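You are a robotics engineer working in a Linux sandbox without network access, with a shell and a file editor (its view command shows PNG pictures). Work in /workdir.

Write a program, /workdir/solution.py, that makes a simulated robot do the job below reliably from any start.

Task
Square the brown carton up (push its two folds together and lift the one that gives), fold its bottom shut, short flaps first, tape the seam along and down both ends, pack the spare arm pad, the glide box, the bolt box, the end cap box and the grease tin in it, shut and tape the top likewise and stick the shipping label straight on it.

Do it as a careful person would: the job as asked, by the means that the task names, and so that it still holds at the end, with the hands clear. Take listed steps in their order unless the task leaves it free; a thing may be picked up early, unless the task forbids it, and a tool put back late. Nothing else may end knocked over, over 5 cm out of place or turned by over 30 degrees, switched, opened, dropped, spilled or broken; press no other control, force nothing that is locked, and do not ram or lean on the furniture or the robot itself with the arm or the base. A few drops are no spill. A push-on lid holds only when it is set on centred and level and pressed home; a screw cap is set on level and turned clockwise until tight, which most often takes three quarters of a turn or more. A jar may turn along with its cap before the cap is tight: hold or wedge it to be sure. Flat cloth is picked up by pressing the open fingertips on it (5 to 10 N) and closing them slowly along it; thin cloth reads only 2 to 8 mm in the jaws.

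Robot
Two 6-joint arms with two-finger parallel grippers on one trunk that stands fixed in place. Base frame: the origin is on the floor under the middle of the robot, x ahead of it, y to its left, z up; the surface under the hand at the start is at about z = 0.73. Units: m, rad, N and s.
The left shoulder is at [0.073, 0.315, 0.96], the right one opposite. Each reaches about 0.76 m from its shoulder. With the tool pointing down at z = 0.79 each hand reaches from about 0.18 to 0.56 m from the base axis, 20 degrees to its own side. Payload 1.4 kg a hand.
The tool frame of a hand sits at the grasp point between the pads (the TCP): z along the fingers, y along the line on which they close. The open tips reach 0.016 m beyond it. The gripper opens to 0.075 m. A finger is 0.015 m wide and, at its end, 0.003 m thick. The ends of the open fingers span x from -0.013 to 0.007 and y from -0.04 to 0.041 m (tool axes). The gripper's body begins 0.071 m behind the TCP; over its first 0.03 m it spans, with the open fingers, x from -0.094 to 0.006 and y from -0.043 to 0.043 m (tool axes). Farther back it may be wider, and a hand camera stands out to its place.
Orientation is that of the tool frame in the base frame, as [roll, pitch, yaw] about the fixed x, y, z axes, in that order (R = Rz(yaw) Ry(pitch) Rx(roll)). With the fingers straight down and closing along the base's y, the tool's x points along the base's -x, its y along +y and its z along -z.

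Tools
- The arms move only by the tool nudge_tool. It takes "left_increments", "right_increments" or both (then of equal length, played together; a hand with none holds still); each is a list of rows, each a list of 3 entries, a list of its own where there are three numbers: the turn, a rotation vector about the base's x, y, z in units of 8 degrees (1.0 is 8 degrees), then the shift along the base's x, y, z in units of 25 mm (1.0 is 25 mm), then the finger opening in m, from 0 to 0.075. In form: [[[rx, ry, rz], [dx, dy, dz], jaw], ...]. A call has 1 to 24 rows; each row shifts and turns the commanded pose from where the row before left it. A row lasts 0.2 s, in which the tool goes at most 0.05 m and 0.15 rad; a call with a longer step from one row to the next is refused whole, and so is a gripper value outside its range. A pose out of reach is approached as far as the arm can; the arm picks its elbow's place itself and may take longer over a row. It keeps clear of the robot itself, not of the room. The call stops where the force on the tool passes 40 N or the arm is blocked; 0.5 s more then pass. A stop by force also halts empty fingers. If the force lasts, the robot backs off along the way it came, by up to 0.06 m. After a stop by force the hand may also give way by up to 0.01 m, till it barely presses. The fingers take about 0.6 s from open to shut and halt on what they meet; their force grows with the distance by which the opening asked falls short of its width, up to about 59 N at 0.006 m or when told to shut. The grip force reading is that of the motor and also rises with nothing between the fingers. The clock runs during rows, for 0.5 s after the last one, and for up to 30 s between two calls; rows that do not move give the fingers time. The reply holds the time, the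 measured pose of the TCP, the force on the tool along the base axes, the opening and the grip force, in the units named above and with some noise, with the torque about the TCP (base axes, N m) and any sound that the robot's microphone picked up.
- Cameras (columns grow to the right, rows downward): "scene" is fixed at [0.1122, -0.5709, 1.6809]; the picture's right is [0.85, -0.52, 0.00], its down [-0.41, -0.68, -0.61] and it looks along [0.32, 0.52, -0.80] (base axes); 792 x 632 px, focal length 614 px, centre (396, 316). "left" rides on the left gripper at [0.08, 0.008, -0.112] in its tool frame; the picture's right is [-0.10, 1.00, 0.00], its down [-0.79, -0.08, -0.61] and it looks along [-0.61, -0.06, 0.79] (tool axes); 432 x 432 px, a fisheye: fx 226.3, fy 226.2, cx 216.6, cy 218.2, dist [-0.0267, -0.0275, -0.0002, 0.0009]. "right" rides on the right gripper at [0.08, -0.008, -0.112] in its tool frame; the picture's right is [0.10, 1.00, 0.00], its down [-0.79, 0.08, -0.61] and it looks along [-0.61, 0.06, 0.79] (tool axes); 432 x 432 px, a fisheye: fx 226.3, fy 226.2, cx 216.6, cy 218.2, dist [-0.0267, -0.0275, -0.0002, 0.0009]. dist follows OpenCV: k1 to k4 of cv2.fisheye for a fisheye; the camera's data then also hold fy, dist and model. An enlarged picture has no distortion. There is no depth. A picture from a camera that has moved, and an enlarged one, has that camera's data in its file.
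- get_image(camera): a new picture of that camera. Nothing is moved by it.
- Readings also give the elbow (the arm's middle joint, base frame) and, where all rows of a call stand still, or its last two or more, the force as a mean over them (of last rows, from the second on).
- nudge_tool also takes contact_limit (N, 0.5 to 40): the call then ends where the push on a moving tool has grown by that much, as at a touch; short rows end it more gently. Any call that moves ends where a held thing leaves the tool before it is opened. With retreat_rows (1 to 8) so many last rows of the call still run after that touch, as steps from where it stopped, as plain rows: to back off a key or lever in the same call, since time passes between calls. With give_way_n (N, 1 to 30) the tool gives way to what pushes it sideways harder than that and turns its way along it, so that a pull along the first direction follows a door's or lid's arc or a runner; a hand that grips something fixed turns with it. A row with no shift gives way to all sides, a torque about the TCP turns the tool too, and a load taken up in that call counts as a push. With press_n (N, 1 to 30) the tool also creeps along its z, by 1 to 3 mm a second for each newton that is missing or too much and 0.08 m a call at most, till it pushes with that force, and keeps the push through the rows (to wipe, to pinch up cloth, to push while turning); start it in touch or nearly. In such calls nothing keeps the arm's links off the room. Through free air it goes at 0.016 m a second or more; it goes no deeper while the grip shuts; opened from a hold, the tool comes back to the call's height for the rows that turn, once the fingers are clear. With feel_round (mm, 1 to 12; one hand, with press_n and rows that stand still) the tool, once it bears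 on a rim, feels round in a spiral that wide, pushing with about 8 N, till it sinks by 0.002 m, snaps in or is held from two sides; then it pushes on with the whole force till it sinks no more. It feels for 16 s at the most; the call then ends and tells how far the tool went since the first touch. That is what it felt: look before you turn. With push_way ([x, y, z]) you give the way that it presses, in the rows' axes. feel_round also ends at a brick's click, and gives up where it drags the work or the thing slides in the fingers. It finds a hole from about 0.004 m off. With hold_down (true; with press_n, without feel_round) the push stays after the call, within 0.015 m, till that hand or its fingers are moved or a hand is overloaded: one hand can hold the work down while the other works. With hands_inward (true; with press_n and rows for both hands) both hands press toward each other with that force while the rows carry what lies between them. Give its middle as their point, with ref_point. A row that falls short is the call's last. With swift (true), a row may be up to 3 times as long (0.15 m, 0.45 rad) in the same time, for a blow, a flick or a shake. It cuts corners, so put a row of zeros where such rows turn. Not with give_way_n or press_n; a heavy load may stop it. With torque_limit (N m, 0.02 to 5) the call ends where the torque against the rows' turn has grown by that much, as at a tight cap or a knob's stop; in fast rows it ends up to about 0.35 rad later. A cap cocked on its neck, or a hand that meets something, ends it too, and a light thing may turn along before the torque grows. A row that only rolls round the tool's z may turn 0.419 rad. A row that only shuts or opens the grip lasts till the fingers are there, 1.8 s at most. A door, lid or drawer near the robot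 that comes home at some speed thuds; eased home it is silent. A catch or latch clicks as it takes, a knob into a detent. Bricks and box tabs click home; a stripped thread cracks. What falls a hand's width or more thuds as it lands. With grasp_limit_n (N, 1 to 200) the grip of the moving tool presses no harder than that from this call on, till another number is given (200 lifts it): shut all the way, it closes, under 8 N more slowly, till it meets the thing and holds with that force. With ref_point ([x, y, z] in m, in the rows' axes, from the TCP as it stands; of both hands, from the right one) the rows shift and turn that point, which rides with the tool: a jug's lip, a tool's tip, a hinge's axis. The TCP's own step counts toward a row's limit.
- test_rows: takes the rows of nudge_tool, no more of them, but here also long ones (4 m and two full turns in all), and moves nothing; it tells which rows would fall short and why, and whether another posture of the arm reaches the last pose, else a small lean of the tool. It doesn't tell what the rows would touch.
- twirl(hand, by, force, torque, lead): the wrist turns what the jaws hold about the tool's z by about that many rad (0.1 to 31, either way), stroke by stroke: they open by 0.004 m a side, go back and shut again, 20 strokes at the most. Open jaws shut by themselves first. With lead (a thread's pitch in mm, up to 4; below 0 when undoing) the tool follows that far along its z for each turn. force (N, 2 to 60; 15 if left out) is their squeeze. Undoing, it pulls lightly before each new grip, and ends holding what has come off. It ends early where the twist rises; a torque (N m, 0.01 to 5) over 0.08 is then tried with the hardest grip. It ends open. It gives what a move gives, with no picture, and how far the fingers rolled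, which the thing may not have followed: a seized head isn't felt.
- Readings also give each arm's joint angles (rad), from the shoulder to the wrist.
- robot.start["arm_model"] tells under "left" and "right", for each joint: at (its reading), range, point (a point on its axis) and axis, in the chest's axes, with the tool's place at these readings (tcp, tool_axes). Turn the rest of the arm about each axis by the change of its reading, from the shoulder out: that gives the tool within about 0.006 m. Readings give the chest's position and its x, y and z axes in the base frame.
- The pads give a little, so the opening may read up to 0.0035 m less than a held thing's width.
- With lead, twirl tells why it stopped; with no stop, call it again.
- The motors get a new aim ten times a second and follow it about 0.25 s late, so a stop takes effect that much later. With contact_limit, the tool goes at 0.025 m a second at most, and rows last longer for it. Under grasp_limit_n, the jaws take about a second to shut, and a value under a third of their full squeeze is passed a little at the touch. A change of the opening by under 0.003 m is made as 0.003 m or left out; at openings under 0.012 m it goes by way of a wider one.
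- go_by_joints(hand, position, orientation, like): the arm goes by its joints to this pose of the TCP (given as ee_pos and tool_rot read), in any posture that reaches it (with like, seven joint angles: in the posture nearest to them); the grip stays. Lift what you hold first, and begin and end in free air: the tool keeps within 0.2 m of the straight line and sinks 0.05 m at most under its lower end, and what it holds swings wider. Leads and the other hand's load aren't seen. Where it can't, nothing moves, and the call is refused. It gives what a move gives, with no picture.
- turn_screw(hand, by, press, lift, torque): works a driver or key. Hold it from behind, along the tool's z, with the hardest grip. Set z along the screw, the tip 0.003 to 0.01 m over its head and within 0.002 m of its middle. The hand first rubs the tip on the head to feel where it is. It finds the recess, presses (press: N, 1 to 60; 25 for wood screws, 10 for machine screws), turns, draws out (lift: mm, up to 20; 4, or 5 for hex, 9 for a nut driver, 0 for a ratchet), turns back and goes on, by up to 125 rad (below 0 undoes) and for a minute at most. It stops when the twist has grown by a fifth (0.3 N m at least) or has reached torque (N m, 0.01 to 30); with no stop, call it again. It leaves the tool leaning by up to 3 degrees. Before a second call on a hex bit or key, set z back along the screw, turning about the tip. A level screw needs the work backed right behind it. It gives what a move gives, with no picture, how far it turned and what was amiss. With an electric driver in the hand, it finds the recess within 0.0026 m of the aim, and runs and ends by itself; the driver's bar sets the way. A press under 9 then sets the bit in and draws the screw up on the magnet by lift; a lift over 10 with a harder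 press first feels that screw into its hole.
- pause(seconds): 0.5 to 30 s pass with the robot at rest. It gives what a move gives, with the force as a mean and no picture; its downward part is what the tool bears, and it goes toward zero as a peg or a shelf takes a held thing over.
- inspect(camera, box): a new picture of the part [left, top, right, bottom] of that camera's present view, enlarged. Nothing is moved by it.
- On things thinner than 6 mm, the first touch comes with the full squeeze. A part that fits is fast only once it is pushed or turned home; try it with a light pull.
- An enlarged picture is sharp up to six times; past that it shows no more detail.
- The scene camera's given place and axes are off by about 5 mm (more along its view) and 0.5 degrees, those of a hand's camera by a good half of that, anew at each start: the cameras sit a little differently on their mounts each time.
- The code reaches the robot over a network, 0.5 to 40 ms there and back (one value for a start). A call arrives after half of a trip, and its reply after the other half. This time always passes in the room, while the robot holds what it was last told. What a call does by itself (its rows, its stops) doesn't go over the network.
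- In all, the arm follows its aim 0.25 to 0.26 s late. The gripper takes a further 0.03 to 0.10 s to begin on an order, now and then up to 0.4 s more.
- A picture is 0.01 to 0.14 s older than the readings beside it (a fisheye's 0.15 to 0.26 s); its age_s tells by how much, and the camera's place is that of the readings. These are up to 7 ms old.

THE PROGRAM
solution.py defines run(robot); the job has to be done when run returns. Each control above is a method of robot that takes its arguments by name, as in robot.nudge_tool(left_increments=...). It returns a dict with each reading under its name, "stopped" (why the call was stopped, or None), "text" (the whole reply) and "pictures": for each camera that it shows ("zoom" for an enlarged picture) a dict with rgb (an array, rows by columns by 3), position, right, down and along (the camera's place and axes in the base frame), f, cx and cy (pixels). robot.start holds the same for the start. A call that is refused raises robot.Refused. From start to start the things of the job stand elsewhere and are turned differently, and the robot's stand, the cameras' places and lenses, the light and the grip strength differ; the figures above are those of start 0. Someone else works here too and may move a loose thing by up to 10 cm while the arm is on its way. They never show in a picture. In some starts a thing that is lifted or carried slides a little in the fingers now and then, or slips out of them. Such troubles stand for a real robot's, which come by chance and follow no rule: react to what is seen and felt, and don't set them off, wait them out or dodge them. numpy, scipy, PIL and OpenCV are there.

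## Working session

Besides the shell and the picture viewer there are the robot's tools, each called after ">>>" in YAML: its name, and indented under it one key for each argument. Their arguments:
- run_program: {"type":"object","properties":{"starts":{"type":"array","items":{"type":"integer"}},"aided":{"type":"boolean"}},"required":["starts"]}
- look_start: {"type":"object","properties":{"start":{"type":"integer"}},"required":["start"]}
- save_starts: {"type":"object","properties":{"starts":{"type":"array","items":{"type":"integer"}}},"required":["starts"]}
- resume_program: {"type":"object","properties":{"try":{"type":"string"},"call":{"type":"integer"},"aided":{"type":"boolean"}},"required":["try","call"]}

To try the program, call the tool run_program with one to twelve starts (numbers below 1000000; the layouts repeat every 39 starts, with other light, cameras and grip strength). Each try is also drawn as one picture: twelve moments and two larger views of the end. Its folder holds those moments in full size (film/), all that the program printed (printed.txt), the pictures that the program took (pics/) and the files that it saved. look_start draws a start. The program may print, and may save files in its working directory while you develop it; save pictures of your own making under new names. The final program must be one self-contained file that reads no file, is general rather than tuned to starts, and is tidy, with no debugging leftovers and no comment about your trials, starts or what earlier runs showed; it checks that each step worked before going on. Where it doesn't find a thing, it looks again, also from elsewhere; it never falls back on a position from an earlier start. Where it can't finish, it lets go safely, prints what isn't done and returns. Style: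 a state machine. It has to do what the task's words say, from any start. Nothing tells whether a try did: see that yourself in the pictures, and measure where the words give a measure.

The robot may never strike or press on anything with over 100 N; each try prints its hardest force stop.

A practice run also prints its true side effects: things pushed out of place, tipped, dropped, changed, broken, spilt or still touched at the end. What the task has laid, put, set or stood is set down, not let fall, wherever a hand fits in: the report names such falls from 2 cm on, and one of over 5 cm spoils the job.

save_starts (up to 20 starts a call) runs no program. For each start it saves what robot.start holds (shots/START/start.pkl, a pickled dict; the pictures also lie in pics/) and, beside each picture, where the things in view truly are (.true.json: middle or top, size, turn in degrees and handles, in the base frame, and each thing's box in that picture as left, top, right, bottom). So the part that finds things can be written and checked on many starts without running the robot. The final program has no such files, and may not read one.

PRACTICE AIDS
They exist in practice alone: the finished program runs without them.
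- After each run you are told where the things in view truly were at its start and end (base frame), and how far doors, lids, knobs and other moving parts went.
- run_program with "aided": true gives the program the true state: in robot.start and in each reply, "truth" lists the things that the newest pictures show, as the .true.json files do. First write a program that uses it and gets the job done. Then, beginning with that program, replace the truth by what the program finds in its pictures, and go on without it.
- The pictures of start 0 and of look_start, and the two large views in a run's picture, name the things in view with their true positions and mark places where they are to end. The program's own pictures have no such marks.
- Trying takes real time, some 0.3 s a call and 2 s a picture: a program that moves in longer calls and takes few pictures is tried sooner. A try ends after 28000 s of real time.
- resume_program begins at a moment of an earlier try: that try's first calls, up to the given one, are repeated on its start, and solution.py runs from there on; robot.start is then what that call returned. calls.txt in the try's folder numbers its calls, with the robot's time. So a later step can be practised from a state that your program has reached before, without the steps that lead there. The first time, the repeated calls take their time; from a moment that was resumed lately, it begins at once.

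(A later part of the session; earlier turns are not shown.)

```bash
cd /workdir; cat src/vision.py src/eyes.py
```

```text
# ---------------------------------------------------------------- seeing

# Each colour against the table's grey: log(red / green), log(blue / green), log(green), how far each may stray,
# and how much it counts when it is darker than that.
COLOURS = np.array([[0, 0, 0], [0.18, -0.265, -0.3], [0.11, -0.225, 0.0], [0.41, -0.66, -0.5], [0.9, -0.11, -0.85],
                    [-0.29, 0.3, -0.5], [-0.55, -0.45, -0.5], [0, 0.01, -0.95], [0, 0.02, 0.25]])
STRAY = np.array([[0.07, 0.08, 0.8], [0.06, 0.08, 0.6], [0.05, 0.07, 0.25], [0.14, 0.2, 0.6], [0.28, 0.14, 0.7],
                  [0.15, 0.15, 0.6], [0.25, 0.2, 0.6], [0.07, 0.08, 0.33], [0.05, 0.06, 0.22]])
SHADE = vec(1, 0.7, 0.6, 0.7, 0.7, 0.7, 0.7, 0.15, 0.7)


def cast(parts, origin, rays):
    """Distance, colour and face normal of what each ray meets first; the table lies behind everything."""
    distance = np.where(rays[:, 2] < -0.01, (TABLE - origin[2]) / np.minimum(rays[:, 2], -0.01), 9.0)
    colour, normal = np.full(len(rays), GREY), np.tile(Z, (len(rays), 1))
    for part in parts:
        R = part.pose[:3, :3]
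        o, d = (origin - part.pose[:3, 3]) @ R, rays @ R + 1e-12
        near, far = -o / d - part.half / np.abs(d), -o / d + part.half / np.abs(d)
        if part.disc:
            a, b = d[:, 0] ** 2 + d[:, 1] ** 2, d[:, :2] @ o[:2]
            root = b * b - a * (o[:2] @ o[:2] - part.half[0] ** 2)
            chord = np.where(root > 0, np.sqrt(np.abs(root)), -1.0)
            near[:, :2], far[:, :2] = ((-b - chord) / a)[:, None], ((-b + chord) / a)[:, None]
        t = near.max(1)
        hit = (t < far.min(1)) & (t > 0) & (t < distance)
        distance[hit], colour[hit], normal[hit] = t[hit], part.colour, R.T[near[hit].argmax(1)]
    return distance, colour, normal


def edge_points(part, spacing):
    """Points along a part's edges, and the edges' directions there, in the part's frame."""
    h, points, ways = part.half, [], []
    if part.disc:
        a = np.arange(0, 2 * np.pi, min(0.4, spacing / h[0]))
        for z in (-h[2], h[2]):
            points.append(np.column_stack([h[0] * np.cos(a), h[0] * np.sin(a), 0 * a + z]))
            ways.append(np.column_stack([-np.sin(a), np.cos(a), 0 * a]))
    for i in () if part.disc else np.nonzero(h > 0.004)[0]:
        n = max(2, int(2 * h[i] / spacing))
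        for s, t in ((1, 1), (1, -1), (-1, 1), (-1, -1)):
            points.append(np.roll(np.column_stack([(np.arange(n) + 0.5) * 2 / n - 1, [s] * n, [t] * n]), i, 1) * h)
            ways.append(np.tile(np.eye(3)[i], (n, 1)))
    return np.vstack(points), np.vstack(ways)


class View:
    """One picture: its camera, its colours, and where the robot hides the scene."""

    def __init__(self, picture, pose=None):
        told = frame(np.column_stack([picture[k] for k in ('right', 'down', 'along')]), picture['position'])
        self.pose = told if pose is None else pose
        self.focal = vec(picture['f'], picture.get('fy', picture['f']))
        self.centre = vec(picture['cx'], picture['cy'])
        self.bulge = picture['dist'] if picture.get('model') == 'fisheye' else None
        logs = np.log(cv2.GaussianBlur(picture['rgb'].astype(np.float32), (0, 0), 0.6) + 8)
        self.tints = np.dstack([logs[..., 0] - logs[..., 1], logs[..., 2] - logs[..., 1], logs[..., 1]])
        self.shares = []
        self.free = np.zeros(logs.shape[:2], np.uint8)
        self.free[2:-2, 2:-2] = 1
        if self.bulge is not None:
            v, u = np.indices(self.free.shape)
            self.free[np.hypot(u - self.centre[0], v - self.centre[1]) > 0.98 * self.focal[0]] = 0

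    def bent(self, angle):
        k, square = self.bulge, angle * angle
        return 1 + square * (k[0] + square * (k[1] + square * (k[2] + square * k[3])))

    def project(self, points, pose=None):
        pose = self.pose if pose is None else pose
        p = (np.atleast_2d(points) - pose[:3, 3]) @ pose[:3, :3]
        if self.bulge is None:
            return self.centre + self.focal * p[..., :2] / np.maximum(p[..., 2:], 1e-3)
        r = np.hypot(p[..., :1], p[..., 1:2]) + 1e-12
        angle = np.minimum(np.arctan2(r, p[..., 2:]), 1.4)
        return self.centre + self.focal * p[..., :2] * (angle * self.bent(angle) / r)

    def rays(self, pixels, pose=None):
        pose = self.pose if pose is None else pose
        p = (np.atleast_2d(pixels) - self.centre) / self.focal
        r = np.hypot(p[:, :1], p[:, 1:]) + 1e-12
        angle = np.arctan(r)
        for _ in range(0 if self.bulge is None else 6):
            angle = np.minimum(r / self.bent(angle), 1.4)
        return np.hstack([p / r * np.sin(angle), np.cos(angle)]) @ pose[:3, :3].T

    def hide(self, points):
        """Masks what lies behind a convex piece of the robot."""
        if ((points - self.pose[:3, 3]) @ self.pose[:3, 2]).min() > 0.005:
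            hull = cv2.convexHull(np.clip(self.project(points), -5000, 5000).astype(np.int32))
            cv2.fillConvexPoly(self.free, hull, 0)

    def hide_balls(self, balls, margin):
        ring = np.exp(1j * np.arange(10) * np.pi / 5)[:, None]
        for ball in balls:
            axes = tool(ball[:3], ball[:3] - self.pose[:3, 3], self.pose[:3, 0])
            self.hide(ball[:3] + (ball[3] + margin) * (ring.real * axes[:3, 0] + ring.imag * axes[:3, 1]))

    def sample(self, pixels, layer=None):
        """Colours at pixels given in a table of any shape, and whether the scene shows there."""
        layer = self.tints if layer is None else layer
        count = pixels.size // 2
        at = np.resize(pixels.astype(np.float32), (count // 1024 + 1, 1024, 2))
        values = cv2.remap(layer, at, None, cv2.INTER_LINEAR).reshape(-1, *layer.shape[2:])[:count]
        free = cv2.remap(self.free, at, None, cv2.INTER_NEAREST).ravel()[:count]
        return values.reshape(pixels.shape[:-1] + layer.shape[2:]), free.reshape(pixels.shape[:-1]) > 0

    def table_grey(self):
        """The commonest colour on the table's top."""
        spots = np.stack(np.meshgrid(np.arange(0.27, 0.75, 0.01), np.arange(-0.6, 0.6, 0.01), [TABLE]), -1)
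        tints, free = self.sample(self.project(spots.reshape(-1, 3)))
        tints = tints[free & (tints[:, 2] > 4.2)]
        mode = np.zeros(3)
        for width in (0.15, 0.1, 0.06, 0.04, 0.03, 0.03):
            weight = np.exp(-((tints - mode)[:, :2] ** 2).sum(1) / (2 * width ** 2)) + 1e-12
            mode = weight @ tints / weight.sum()
        return mode.astype(np.float32)

    def share(self, colour):
        """A picture of how clearly each pixel has this colour and no other."""
        if not self.shares:
            like = [likeness(self.tints, c).astype(np.float32) for c in range(len(COLOURS))]
            self.shares = [one * one / (sum(like) + 0.05) for one in like]
        return self.shares[colour]


def likeness(tints, colour):
    """How like a colour (or one colour for each row) these balanced tints are, from 0 to 1."""
    off = (tints - COLOURS[colour]) / STRAY[colour]
    off[..., 2] *= np.where(off[..., 2] < 0, SHADE[colour], 1)
    return np.exp(-(off ** 2).sum(-1) / 2)


def linear(tints):
    """Tints as amounts of light, which mix evenly across an edge; brightness counts less than hue."""
    return np.exp(tints[..., 2:]) * np.concatenate([np.exp(tints[..., :2]) - 1, 0 * tints[..., 2:] + 0.25], -1)


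class Outline:
    """The edges of some parts that show from a place, with the colours that belong on their two sides."""

    def __init__(self, origin, focal, parts, others, spacing):
        found = [edge_points(part, spacing) for part in parts]
        self.owner = np.concatenate([np.full(len(points), i) for i, (points, _) in enumerate(found)])
        self.local, ways = (np.vstack(column) for column in zip(*found))
        self.ways = np.einsum('nij,nj->ni', np.array([part.pose[:3, :3] for part in parts])[self.owner], ways)
        rays = self.points(parts) - origin
        distance = np.linalg.norm(rays, axis=1)
        rays /= distance[:, None]
        self.across = np.cross(rays, self.ways)
        self.across /= np.linalg.norm(self.across, axis=1)[:, None] + 1e-9
        fan = np.vstack([rays + pixels / focal * self.across for pixels in (0, -1.6, 1.6)])
        depth, colour, face = (a.reshape(3, -1, *a.shape[1:]) for a in cast(parts + others, origin, fan))
        self.sides = colour[1:].T
        crease = np.abs((face[1] * face[2]).sum(1)) < 0.9
        leap = np.abs(depth[1] - depth[2]) > 0.12 * distance
        self.keep((depth[0] > distance - 0.0015) & ((colour[1] != colour[2]) | crease | leap))

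    def keep(self, chosen):
        for name in ('owner', 'local', 'ways', 'across', 'sides'):
            setattr(self, name, getattr(self, name)[chosen])

    def points(self, parts):
        poses = np.array([part.pose for part in parts])[self.owner]
        return np.einsum('nij,nj->ni', poses[:, :3, :3], self.local) + poses[:, :3, 3]

    def lay_on(self, view, pose, parts):
        """Keeps what the picture can show, and gives its pixels and their normals."""
        self.keep(view.sample(view.project(self.points(parts), pose))[1])
        points = self.points(parts)
        pixels = view.project(points, pose)
        along = view.project(points + 0.002 * self.ways, pose) - pixels
        return pixels, along[:, ::-1] * [-1, 1] / (np.linalg.norm(along, axis=1)[:, None] + 1e-9)


def match(view, pixels, normals, sides, spread):
    """For each edge point: how far along its normal the picture has such an edge, and how sure that is."""
    reach = int(2.5 * spread) + 1
    steps = np.arange(-reach - 3, reach + 4.0)
    tints, free = view.sample(pixels[:, None] + steps[:, None] * normals[:, None])
    before, after = (tints[:, :-6] + tints[:, 1:-5]) / 2, (tints[:, 6:] + tints[:, 5:-1]) / 2
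    fits = likeness(before, sides[:, :1]) * likeness(after, sides[:, 1:])
    contrast = linear(COLOURS[sides[:, 1]]) - linear(COLOURS[sides[:, 0]])
    size, values = (contrast ** 2).sum(1)[:, None], linear(tints)
    slope = np.where(size > 0, ((values[:, 2:] - values[:, :-2]) @ contrast[:, :, None])[..., 0] / (size + 1e-9),
                     2.5 * np.abs(tints[:, 2:, 2] - tints[:, :-2, 2]))
    low, middle, high = slope[:, 1:-3], slope[:, 2:-2], slope[:, 3:-1]
    peak = (middle >= low) & (middle > high) & free[:, :-6] & free[:, 6:]
    offsets = steps[3:-3] + (high - low) / np.maximum(2 * (2 * middle - low - high), 1e-6) * peak
    score = peak * np.sqrt(fits) * np.clip(middle / 0.25, 0, 1) ** 2 * np.exp(-offsets ** 2 / (2 * spread ** 2))
    best = np.arange(len(score)), score.argmax(1)
    return offsets[best], score[best] / (score.sum(1) + 0.08)


def nudged(pose, x):
    """A pose shifted by x[:3] and turned by x[3:], both along its own axes."""
    return pose @ frame(rot(x[3:]), x[:3])


def fit(build, x, sigma, views, others=(), spreads=(6, 4, 3, 2, 1.5, 1.3), spacing=0.01, likely=None):
    """Moves the numbers x till the parts and cameras that build(x) gives agree with the pictures' edges.

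    Returns them, how unsure each still is, and the share of the outline that was met."""
    likely, x, sigma = (np.array(a, float) for a in (x if likely is None else likely, x, sigma))
    for spread in spreads:
        parts, poses = build(x)
        tried = [build(x + 1e-3 * step) for step in np.diag(sigma)]
        rows = []
        for i, view in enumerate(views):
            outline = Outline(poses[i][:3, 3], view.focal[0], parts, list(others), spacing)
            pixels, normals = outline.lay_on(view, poses[i], parts)
            slopes = [((view.project(outline.points(p), c[i]) - pixels) * normals).sum(1) * 1e3 for p, c in tried]
            rows.append(np.column_stack(slopes + list(match(view, pixels, normals, outline.sides, spread))))
        rows = np.vstack(rows)
        slopes, offset, sure = rows[:, :-2], rows[:, -2], rows[:, -1]
        step = np.zeros(len(x))
        for width in (2 * spread, spread, 0.6 * spread, 0.6 * spread):
            weight = sure / (1 + ((offset - slopes @ step) / width) ** 2) ** 2 / (1 + spread) ** 2
            firmness = (slopes.T * weight) @ slopes + np.eye(len(x))
            step = np.linalg.solve(firmness, slopes.T @ (weight * offset) - (x - likely) / sigma)
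        x = x + step * sigma
    met = (sure > 0.4) & (np.abs(offset - slopes @ step) < 1.5)
    return x, sigma * np.sqrt(np.diag(np.linalg.inv(firmness))), met.sum() / (len(met) + 5)


def colour_scores(parts, centre, views, moves, blur):
    """For each move (x, y, yaw about the centre): how well the moved parts lie over their colours, up to about 0.7."""
    total, count = np.zeros(len(moves)), 1e-9
    cos, sin = np.cos(moves[:, 2:]), np.sin(moves[:, 2:])
    spacing = max(np.linalg.norm(part.half) for part in parts) / 7
    for view in views:
        outline = Outline(view.pose[:3, 3], view.focal[0], parts, [], spacing)
        points = outline.points(parts) - centre
        pixels = blur * view.focal[0] / np.linalg.norm(centre - view.pose[:3, 3])
        for colour in {part.colour for part in parts}:
            inward = (outline.sides == colour) @ [-1, 1]
            chosen = inward != 0
            layer = cv2.GaussianBlur(view.share(colour), (0, 0), 0.6 * pixels)
            seen = []
            for way in (1, -1):
                p = points[chosen] + way * blur * inward[chosen, None] * outline.across[chosen]
                p = np.stack([cos * p[:, 0] - sin * p[:, 1] + moves[:, :1], sin * p[:, 0] + cos * p[:, 1] + moves[:, 1:2],
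                              0 * cos + p[:, 2]], -1)
                seen.append(view.sample(view.project(p + centre), layer))
            total += ((seen[0][0] - seen[1][0]) * (seen[0][1] & seen[1][1])).sum(1)
            count += chosen.sum()
    return total / count


def search(parts, centre, views, reach, swing):
    """The move on the table, within reach and swing, that lays the parts best over their colours, and its score."""
    size = max(np.linalg.norm((part.pose[:3, 3] - centre)[:2]) + np.linalg.norm(part.half[:2]) for part in parts)
    best, spans = np.zeros(3), vec(reach, reach, swing)
    for step in (0.015, 0.005):
        steps = vec(step, step, min(0.3, 1.3 * step / size))
        axes = [np.linspace(-span, span, 2 * int(np.ceil(span / s)) + 1) for span, s in zip(spans, steps)]
        moves = best + np.stack(np.meshgrid(*axes), -1).reshape(-1, 3)
        scores = colour_scores(parts, centre, views, moves, 0.003 + 0.5 * step)
        best, spans = moves[scores.argmax()], np.minimum(steps, spans)
    return best, scores.max()


# ---------------------------------------------------------------- knowing where things are

ITEMS = ('spare arm pad', 'glide box', 'bolt box', 'grease tin', 'end cap box')
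CAMERAS = ('scene',) + HANDS
STRAY_SIGMA = vec(0.007, 0.005, 0.004, 0.05, 0.02, 0.04, 0.003, 0.004, 0.002)
MOUNT_SIGMA = {'scene': vec(0.005, 0.005, 0.008, 0.009, 0.009, 0.009)}
MOUNT_SIGMA['left'] = MOUNT_SIGMA['right'] = vec(0.002, 0.002, 0.003, 0.005, 0.005, 0.005)
SHAKE_SIGMA = vec(0.0007, 0.0007, 0.0007, 0.004, 0.004, 0.004)
WRIST_LEVER = 0.21
FLAT = 2 * DEG

Held = namedtuple('Held', 'name pose balls weight')


class Eyes:
    """Keeps the places of the carton and the other things, and brings them up to date from pictures."""

    def __init__(self, robot, arms):
        self.robot, self.arms = robot, arms
        self.mount = {camera: np.zeros(6) for camera in CAMERAS}
        self.fitting = {hand: inv(read_pose(robot.start, hand)) @ View(robot.start['pictures'][hand]).pose for hand in HANDS}
        self.grey, self.things, self.carton = {}, {}, None

    def camera_pose(self, view, stray, mount):
        if view.camera == 'scene':
            return nudged(view.pose_told, mount)
        return nudged(self.arms[view.camera].true_pose(view.angles, stray) @ self.fitting[view.camera], mount)

    def look(self, camera):
        return self.view_of(camera, self.robot.get_image(camera=camera)['pictures'][camera])

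    def view_of(self, camera, picture):
        """A picture with its camera's true pose, its colours balanced and the arms masked."""
        view = View(picture)
        view.camera, view.pose_told, stray = camera, view.pose, None
        if camera in HANDS:
            view.angles, stray = inverse(camera, view.pose @ inv(self.fitting[camera]))[0], self.arms[camera].stray
        view.pose = self.camera_pose(view, stray, self.mount[camera])
        for hand in HANDS:
            angles, jaw = self.arms.read(hand), self.arms.opening(hand)
            balls = self.arms[hand].balls(angles, jaw, False)
            view.hide_balls(balls[:ARM_BALLS - 3] if hand == camera else balls, 0.008)
            for hull in hand_hulls(jaw, 0.0025) if hand == camera else ():
                view.hide(apply(self.arms.pose(hand), hull))
        if camera not in self.grey:
            self.grey[camera] = view.table_grey()
        view.tints -= self.grey[camera]
        return view

    def parts(self, *but):
        """All that is known to be there, the held things too, but for those named."""
        poses = dict(self.things)
        poses.update({arm.held.name: self.arms.pose(arm.hand) @ arm.held.pose for arm in self.arms.arm.values() if arm.held})
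        parts = [part for name, pose in poses.items() if name not in but for part in placed(pose, SHAPES[name])]
        return parts + (self.carton.parts() if self.carton and 'carton' not in but else [])

    @staticmethod
    def hunt(shape, guess, views, reach, swing):
        """The pose near a guess at which a shape lies best over its colours, and its score."""
        sectors, found = int(np.ceil(swing / 0.4)) or 1, []
        for yaw in np.linspace(-swing, swing, 2 * sectors + 1)[1::2]:
            pose = slid(guess, (0, 0, yaw))
            move, score = search(placed(pose, shape), pose[:3, 3], views, reach, swing / sectors)
            found.append((slid(pose, move), score))
        return max(found, key=lambda pair: pair[1])

    def first_look(self, views):
        """Finds the carton and the boards roughly, each in the picture that shows it best."""
        flat = Carton(np.eye(4), LYING, FLAT, np.zeros(4))
        wanted = {'carton': (flat.parts(), level(0.45, 0.08, 0), 0.22, 0.8),
                  'order board': (SHAPES['order board'], level(0.52, 0.36, 0), 0.22, 0.6),
                  'packing board': (SHAPES['packing board'], level(0.52, -0.38, 0), 0.22, 0.6)}
        for name, (shape, guess, reach, swing) in wanted.items():
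            found = [(self.hunt(shape, guess, [view], reach, swing), view.camera) for view in views]
            (pose, score), _ = max(found, key=lambda one: one[0][1] * (1.5 if one[1] == 'scene' else 1))
            if score < 0.15:
                raise Trouble(f"can't see the {name}")
            self.things[name] = pose
        self.carton = flat._replace(place=self.things.pop('carton'))

    def find_small_things(self, views):
        """Finds what lies on the two boards."""
        order, packing = (raised(self.things[name], BOARD) for name in ('order board', 'packing board'))
        wanted = {name: (SHAPES[name], order, 0 if SHAPES[name][0].disc else np.pi / 2) for name in ITEMS}
        wanted['gun'] = (SHAPES['gun'], raised(packing, GUN_HEIGHT), 0.8)
        wanted['feeder'] = (SHAPES['feeder'] + placed(LABEL_ON_FEEDER, SHAPES['label']), packing, 0.8)
        for name, (shape, guess, swing) in wanted.items():
            self.things[name], score = self.hunt(shape, guess, views, 0.18, swing)
            if score < 0.05:
                raise Trouble(f"can't see the {name}")
        self.things['label'] = self.things['feeder'] @ LABEL_ON_FEEDER

    def calibrate(self, views, spreads):
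        """Fits the strays of the arms, the mounts of the cameras and the places of all things to the pictures."""
        names, carton = list(self.things), self.carton.parts()

        def unpack(x):
            strays = dict(zip(HANDS, x[:18].reshape(2, 9) + np.outer(x[[3, 12]], WRIST_LEVER * np.eye(9)[6])))
            return strays, dict(zip(CAMERAS, x[18:36].reshape(3, 6))), x[36:].reshape(-1, 3)

        def build(x):
            strays, mounts, moves = unpack(x)
            parts = placed(slid(self.carton.place, moves[0]) @ inv(self.carton.place), carton)
            for name, move in zip(names, moves[1:]):
                parts += placed(slid(self.things[name], move), SHAPES[name])
            return parts, [self.camera_pose(view, strays.get(view.camera), mounts[view.camera]) for view in views]

        strays = [self.arms[hand].stray - self.arms[hand].stray[3] * WRIST_LEVER * np.eye(9)[6] for hand in HANDS]
        x = np.concatenate(strays + [self.mount[camera] for camera in CAMERAS] + [np.zeros(3 + 3 * len(names))])
        sigma = np.concatenate([STRAY_SIGMA] * 2 + [MOUNT_SIGMA[c] for c in CAMERAS] + [(0.03, 0.03, 0.1)] * (1 + len(names)))
        x, _, met = fit(build, x, sigma, views, spreads=spreads, spacing=0.015, likely=0 * x)
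        strays, self.mount, moves = unpack(x)
        self.carton = self.carton._replace(place=slid(self.carton.place, moves[0]))
        self.things = {name: slid(self.things[name], move) for name, move in zip(names, moves[1:])}
        for hand in HANDS:
            self.arms[hand].set_stray(strays[hand])
        for view in views:
            view.pose = self.camera_pose(view, strays.get(view.camera), self.mount[view.camera])
        return met
```

```bash
cd /workdir; cat src/arms.py; cat dev/lab.py dev/common.py dev/v dev/l dev/mk.py
```

```text
# ---------------------------------------------------------------- moving

STIFFNESS = vec(80, 80, 80, 9.6, 9.6, 9.6)
FRICTION = vec(0.006, 0.021, 0.0165, 0.017, 0.02, 0.014)
FIXED = [box(shift(0, 0, 0.89), (0.25, 0.84, 0.08), GREY), box(shift(0.75, 0, TABLE - 0.05), (1.0, 3.0, 0.1), GREY)]
ROOM = 0.025


class Trouble(Exception):
    """A step didn't go as it should."""


class Arm:
    """One arm: how its readings stray from the truth, what it was last told, and what it bears."""

    def __init__(self, hand, reply):
        self.hand, self.side = hand, SIDE[hand]
        self.stray = np.zeros(9)
        self.jaw, self.held, self.point = 0.075, None, TIP * Z
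        self.start_over(reply)

    def start_over(self, reply):
        self.told = read_pose(reply, self.hand)
        self.goal = self.true_pose(inverse(self.hand, self.told)[0], self.stray)
        self.lead, self.bias, self.push = np.zeros(6), np.zeros(6), np.zeros(3)

    def true_pose(self, angles, stray):
        """Where the tool is when the joints read these angles; stray holds six joint offsets and a shift."""
        return shift(stray[6:]) @ forward(self.hand, angles + stray[:6])[0]

    def set_stray(self, stray):
        self.goal, self.stray = self.true_pose(self.angles(self.goal)[0], stray), stray

    def angles(self, pose):
        """The joint readings at which the tool truly has this pose, and their margin to the joints' ends."""
        true, margin = inverse(self.hand, shift(-self.stray[6:]) @ pose)
        angles = true - self.stray[:6]
        return angles, min(margin, (angles - JOINT_LOW).min(), (JOINT_HIGH - angles).min())

    def easiest(self, make, options, margin=0.1):
        """The first pose that make gives for the options which is well within reach, or else the nearest to it."""
        best = (-np.inf, None)
        for option in options:
            pose = make(option)
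            best = max(best, (self.angles(pose)[1], pose), key=lambda pair: pair[0])
            if best[0] > margin:
                break
        return best[1]

    def balls(self, angles, jaw, loaded=True):
        balls = arm_balls(self.hand, angles + self.stray[:6], jaw) + np.r_[self.stray[6:], 0]
        if self.held and loaded:
            balls = np.vstack([balls, moved(self.true_pose(angles, self.stray) @ self.held.pose, self.held.balls)])
        return balls

    def sag(self, angles, push):
        """How far the soft joints give under a push and under the weight of what is held."""
        pose, points, axes = forward(self.hand, angles + self.stray[:6])
        torque = np.cross(axes, apply(pose, self.point) - points) @ push
        if self.held:
            torque += np.cross(axes, (pose @ self.held.pose)[:3, 3] - points) @ Z * self.held.weight
        return torque / STIFFNESS


class Arms:
    """Moves both arms in true coordinates, making up for their stray, friction and softness."""

    def __init__(self, robot):
        self.robot, self.reply = robot, robot.start
        self.arm = {hand: Arm(hand, robot.start) for hand in HANDS}
        self.heard = []

    def __getitem__(self, hand):
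        return self.arm[hand]

    def call(self, name, **arguments):
        try:
            self.reply = getattr(self.robot, name)(**arguments)
        except self.robot.Refused as refusal:
            raise Trouble(f'{name} was refused: {refusal}') from refusal
        self.heard.append(str(self.reply.get('heard') or ''))

    def read(self, hand):
        return inverse(hand, read_pose(self.reply, hand))[0]

    def pose(self, hand):
        return self[hand].true_pose(self.read(hand), self[hand].stray)

    def tip(self, hand):
        return apply(self.pose(hand), self[hand].point)

    def opening(self, hand):
        return self.reply[hand + '_opening']

    def force(self, hand):
        """The push of a hand at rest, reckoned from how far its joints lag their aim."""
        arm, angles = self[hand], self.read(hand)
        lag = inverse(hand, arm.told)[0] - angles - arm.lead * FRICTION - arm.sag(angles, np.zeros(3))
        give = np.column_stack([arm.sag(angles, way) - arm.sag(angles, 0 * way) for way in np.eye(3)])
        return np.linalg.lstsq(give / FRICTION[:, None], lag / FRICTION, rcond=None)[0]

    def play(self, paths, jaws=None, pushes=None, rest=2, **options):
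        """Takes each hand through its poses, a row each; jaws and pushes are one value, or a list of one for each."""
        count = max(map(len, paths.values()))
        aims = {hand: self.aims(self[hand], path, (jaws or {}).get(hand), (pushes or {}).get(hand), count, rest)
                for hand, path in paths.items()}
        rows = {hand: [] for hand in paths}
        for k in range(count + rest):
            pieces = max(pieces_between(self[hand].told, aims[hand][k][0], 0.049, 0.148) for hand in paths)
            for hand in paths:
                arm, (aim, jaw) = self[hand], aims[hand][k]
                spin = rotvec(aim[:3, :3] @ arm.told[:3, :3].T) / (8 * DEG * pieces)
                rows[hand] += [[spin.tolist(), ((aim - arm.told)[:3, 3] / (0.025 * pieces)).tolist(), jaw]] * pieces
                arm.told, arm.jaw = aim, jaw
        total = len(rows[hand])
        for part in np.array_split(np.arange(total), -(-total // 24)):
            self.call('nudge_tool', **{hand + '_increments': [rows[hand][k] for k in part] for hand in rows}, **options)
            if self.reply['stopped']:
                for hand in paths:
                    self[hand].start_over(self.reply)
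                raise Trouble(self.reply['stopped'])

    @staticmethod
    def aims(arm, path, jaw, push, count, rest):
        """What the arm must be told, row by row, so that it follows a path with a push."""
        jaws = np.atleast_1d(arm.jaw if jaw is None else jaw)
        pushes = np.atleast_2d(arm.push if push is None else push)
        if len(pushes) == 1:
            pushes = np.linspace(arm.push, pushes[0], min(count, 4) + 1)[1:]
        last, aims = arm.angles(arm.goal)[0], []
        for k in range(count + rest):
            arm.goal, arm.push = path[min(k, len(path) - 1)], pushes[min(k, len(pushes) - 1)]
            angles = arm.angles(arm.goal)[0]
            arm.lead, last = np.clip(arm.lead + (angles - last) / 0.004, -1, 1), angles
            aim = angles + arm.lead * FRICTION + arm.bias + arm.sag(angles, arm.push)
            aim = np.clip(aim, JOINT_LOW + 0.004 + [0, 0, 0.36, 0, 0, 0], JOINT_HIGH - 0.004)
            aims.append((forward(arm.hand, aim)[0], float(jaws[min(k, len(jaws) - 1)])))
        return aims

    def move(self, goals, step=0.03, **rest):
        """Takes each hand straight to a pose, or through a list of them, keeping pace with the other hand."""
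        ways = {hand: [self[hand].goal] + (goal if isinstance(goal, list) else [goal]) for hand, goal in goals.items()}
        paths = {hand: [] for hand in ways}
        for k in range(1, max(map(len, ways.values()))):
            legs = {hand: (way[min(k - 1, len(way) - 1)], way[min(k, len(way) - 1)]) for hand, way in ways.items()}
            count = max(pieces_between(a, b, step, 0.12) for a, b in legs.values())
            for hand, (a, b) in legs.items():
                paths[hand] += [blend(a, b, (i + 1) / count) for i in range(count)]
        self.play(paths, **rest)

    def stay(self, rows=1, jaws=None, pushes=None, **options):
        """Changes the jaws or the pushes where the hands stand."""
        self.play({hand: [self[hand].goal] * rows for hand in {**(jaws or {}), **(pushes or {})}}, jaws, pushes, **options)

    def wait(self, seconds):
        self.call('pause', seconds=seconds)

    def settle(self, *hands):
        """Takes out what friction has left of the way, in free air."""
        for _ in range(2):
            paths = {}
            for hand in hands:
                arm = self[hand]
                error = arm.angles(arm.goal)[0] - self.read(hand)
                off = np.abs(error) > 0.005
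                if off.any():
                    arm.bias = np.clip(arm.bias + off * error * np.where(error * arm.lead > 0, 1, 0.7), -0.04, 0.04)
                    arm.lead = np.where(off, np.sign(error), arm.lead)
                    paths[hand] = [arm.goal]
            if paths:
                self.play(paths)

    def anchor(self, hand):
        """Makes the arm's command known again after a stop, by naming the present pose outright."""
        arm, reply = self[hand], self.reply
        self.call('go_by_joints', hand=hand, position=reply[hand + '_ee_pos'], orientation=reply[hand + '_tool_rot'],
                  like=reply[hand + '_joint angles'])
        arm.start_over(reply)

    def gaps(self, angles, jaws, obstacles):
        """The room that each arm has from its surroundings and from itself, and that between the two."""
        balls = [self[hand].balls(angles[i], jaws[i]) for i, hand in enumerate(HANDS)]
        own = [min(clearance(b[UPPER_BALLS:], obstacles + FIXED), ball_gap(b[:UPPER_BALLS], b[ARM_BALLS:]))
               for b in balls]
        return vec(*own, ball_gap(*balls))

    def route(self, start, end, jaws, obstacles):
        """The shortest row of postures found that takes both arms from start to end with room to spare."""
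        ends = [(angles, self.gaps(angles, jaws, obstacles)) for angles in (start, end)]
        moving = np.abs(end - start).max(1, keepdims=True) > 0

        def roomy(angles):
            need = np.min([gaps + 0.04 * np.abs(angles - at).max() * np.r_[moving[:, 0], 1] for at, gaps in ends], 0)
            return (self.gaps(angles, jaws, obstacles) > np.minimum(need, ROOM) - 0.004).all()

        def free(way):
            return all(map(roomy, way[1:-1])) and all(
                roomy(angles) for a, b in zip(way, way[1:]) for angles in np.linspace(a, b, int(np.abs(b - a).max() / 0.06) + 2))

        chance, ways = np.random.default_rng(0), [[start, end]]
        for k in range(1200):
            shares = np.sort(chance.random((1 + k % 2, 2, 1)), 0)
            swerve = chance.normal(size=(1 + k % 2, 2, 6)) * chance.uniform(0.1, 0.6) * moving
            between = np.clip(start + shares * (end - start) + swerve, JOINT_LOW + [0.1, 0.1, 0.6, 0.1, 0.1, 0.1], JOINT_HIGH - 0.1)
            ways.append([start, *np.where(moving, between, start), end])
        for way in sorted(ways, key=lambda way: np.linalg.norm(np.diff(way, axis=0) * [1, 1, 1, 0.7, 0.7, 0.4], axis=(1, 2)).sum()):
            if free(way):
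                return way
        raise Trouble('no free way for the arms')

    def travel(self, goals, obstacles, jaws=None):
        """Takes the hands through free air to poses, round whatever is in the way."""
        for hand, goal in goals.items():
            if self[hand].angles(goal)[1] < -0.05:
                raise Trouble(f'out of reach for the {hand} hand')
        start = np.array([self[hand].angles(self[hand].goal)[0] for hand in HANDS])
        end = np.array([self[hand].angles(goals.get(hand, self[hand].goal))[0] for hand in HANDS])
        widths = [max(self[hand].jaw, (jaws or {}).get(hand, 0)) for hand in HANDS]
        way = self.route(start, end, widths, obstacles)
        paths = {hand: [] for hand in goals}
        for a, b in zip(way, way[1:]):
            fine = {hand: [self[hand].true_pose(angles[HANDS.index(hand)], self[hand].stray) for angles in np.linspace(a, b, 9)]
                    for hand in goals}
            count = max(pieces_between(p, q, 0.04 / 8, 0.135 / 8) for poses in fine.values() for p, q in zip(poses, poses[1:]))
            for hand in goals:
                self[hand].bias = np.zeros(6)
                paths[hand] += [self[hand].true_pose(angles[HANDS.index(hand)], self[hand].stray)
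                                for angles in np.linspace(a, b, count + 1)[1:]]
        self.play(paths, jaws)
import sys,os,glob,pickle,json,time
MODULES=('geometry','shapes','body','vision','arms','eyes','poses','job')
for f in MODULES:
    if os.path.exists('/workdir/src/%s.py'%f): exec(compile(open('/workdir/src/%s.py'%f).read(),'/workdir/src/%s.py'%f,'exec'))
exec(open('/workdir/dev/common.py').read())
def load(f):
    d=pickle.load(open(f,'rb')); d['cam']['rgb']=cv2.imread(f[:-4]+'.png')[:,:,::-1]; return d
def sheet(ims,cols,f='/workdir/view/m.png',scale=1):
    h=max(i.shape[0] for i in ims); w=max(i.shape[1] for i in ims); rows=-(-len(ims)//cols); M=np.zeros((rows*h,cols*w,3),np.uint8)
    for n,i in enumerate(ims): M[n//cols*h:n//cols*h+i.shape[0],n%cols*w:n%cols*w+i.shape[1]]=i
    cv2.imwrite(f,cv2.resize(M,None,fx=scale,fy=scale,interpolation=cv2.INTER_AREA))
def which(d):
    if d['cam'].get('model')!='fisheye': return 'scene'
    return min(HANDS,key=lambda h:np.linalg.norm(vec(*d['cam']['position'])-apply(read_pose(d['last'],h),[0.08,0,-0.112])))
def start_of(n): return pickle.load(open('/workdir/shots/%s/start.pkl'%n,'rb'))
class Fake:
    class Refused(Exception): pass
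    def __init__(s,n): s.start=start_of(n)
np.set_printoptions(precision=3,suppress=True,linewidth=190)
WALLS=('front','left','back','right')
def truth_carton(things, old=None):
    T={t['name'][13:]:t for t in things if t['name'].startswith('brown carton')}
    th=[T[w+' wall']['now'] for w in('left','right') if w+' wall' in T]+[180-T[w+' wall']['now'] for w in('back',) if w+' wall' in T]
    if not th and not old: return None
    th=np.mean(th)*DEG if th else old[1]
    W=dict(zip(WALLS,wall_frames(th))); A=[];B=[]; fl=dict(old[2]) if old else {}
    for i,w in enumerate(WALLS):
        t=T.get(w+' wall') if w!='front' else T.get('')
        if t: A.append(W[w][:3,3]); B.append(t['centre'])
        for e,n in((-1,'bottom'),(1,'top')):
            t=T.get(f'{w} {n} flap')
            if t:
                a=t['now']*DEG; out=e*np.cos(a)*X+np.sin(a)*Z; inw=np.cos(a)*Z-e*np.sin(a)*X
                F=W[w]@frame(np.column_stack([out,np.cross(inw,out),inw]),e*CREASES[i%2]*X); fl[w,e]=t['now']
                A+=[F[:3,3],apply(F,[FLAP/2,0,0]),F[:3,3]+0.1*np.cross(F[:3,0],F[:3,2])]; B+=[t['pivot'],t['centre'],vec(*t['pivot'])+0.1*vec(*t['axis'])]
    if len(A)<3: return old
    A,B=np.array(A),np.array(B,float); a,b=A.mean(0),B.mean(0)
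    R=Rotation.align_vectors(B-b,A-a)[0].as_matrix()
    return frame(R,b-R@a),th,fl
NAMES={'order board':('order board',90),'packing board':('packing board',90),'label feeder':('feeder',90),'shipping label':('label',90),'red tape gun':('gun',0)}
def true_poses(things):
    P={}
    for t in things:
        n,a=NAMES.get(t['name'],(t['name'],0))
        if n in SHAPES: P[n]=frame(rot(Z*(t.get('yaw',0)+a)*DEG),t['centre'])@shift(0.005*(n=='feeder')*np.sign(np.cos((t.get('yaw',0)+a)*DEG)),0,0 if n in('gun','label') else -SHAPES[n][0].half[2])
    return P
def off(A,B,period=180): return '%5.1f %5.1f %5.1f mm %4.1f deg'%(*(A-B)[:3,3]*1000,((heading(A)-heading(B))/DEG+period/2)%period-period/2)
def draw(view,rgb,parts,k=1,col=(0,255,0),im=None,others=[]):
    if im is None:
        im=cv2.resize(np.ascontiguousarray(rgb[:,:,::-1]),None,fx=k,fy=k,interpolation=cv2.INTER_CUBIC)
    if not parts: return im
    P=np.vstack([apply(p.pose,edge_points(p,0.004)[0]) for p in parts]); o=view.pose[:3,3]; d=np.linalg.norm(P-o,axis=1)
    ok=(cast(parts+others,o,(P-o)/d[:,None])[0]>d-0.002)&view.sample(view.project(P))[1]
    u=((view.project(P[ok])+0.5)*k-0.5).round().astype(int); im[u[:,1].clip(0,im.shape[0]-1),u[:,0].clip(0,im.shape[1]-1)]=col
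    return im
#!/bin/bash
# v cols scale [glob] : montage of last run's snaps + log
R=$(ls -d /workdir/runs/* | tail -1); [ -n "$RUN" ] && R=$(ls -d /workdir/runs/$RUN*| head -1)
cd $R; echo $R; [ -z "$Q" ] && cat log.txt | cut -c1-260
python3 /workdir/dev/montage.py /workdir/view/m.png ${1:-3} ${2:-0.5} $(eval ls ${3:-s*.png})
#!/bin/bash
# l n [width]: logs of the last n runs without snapshot lines
for r in $(ls -dtr /workdir/runs/* | tail -${1:-1}); do echo $r; grep -v '^     s[0-9]' $r/log.txt | cut -c1-${2:-200}; done
"""mk.py exp.py [run mark]: build solution.py for an experiment"""
import sys,pickle,base64,os
d=os.path.dirname(os.path.abspath(__file__))
src=open(d+'/kin.py').read()+'\n'+open(d+'/carton.py').read()+open(d+'/truth.py').read()+open(d+'/gun.py').read()+open(d+'/rig0.py').read()+open(d+'/eye0.py').read()+'\nSTATE=None\n'
if len(sys.argv)>2:
    import glob
    run=glob.glob(d+'/../runs/%s*'%sys.argv[2])[0]
    st=pickle.load(open(run+'/marks.pkl','rb'))[sys.argv[3]]
    src+='import base64\nSTATE=pickle.loads(base64.b64decode(%r))\n'%base64.b64encode(pickle.dumps(st))
    print('resume',os.path.basename(run),'call',st['n'])
src+=open(sys.argv[1]).read()
compile(src,'solution.py','exec')
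open(d+'/../solution.py','w').write(src)
```

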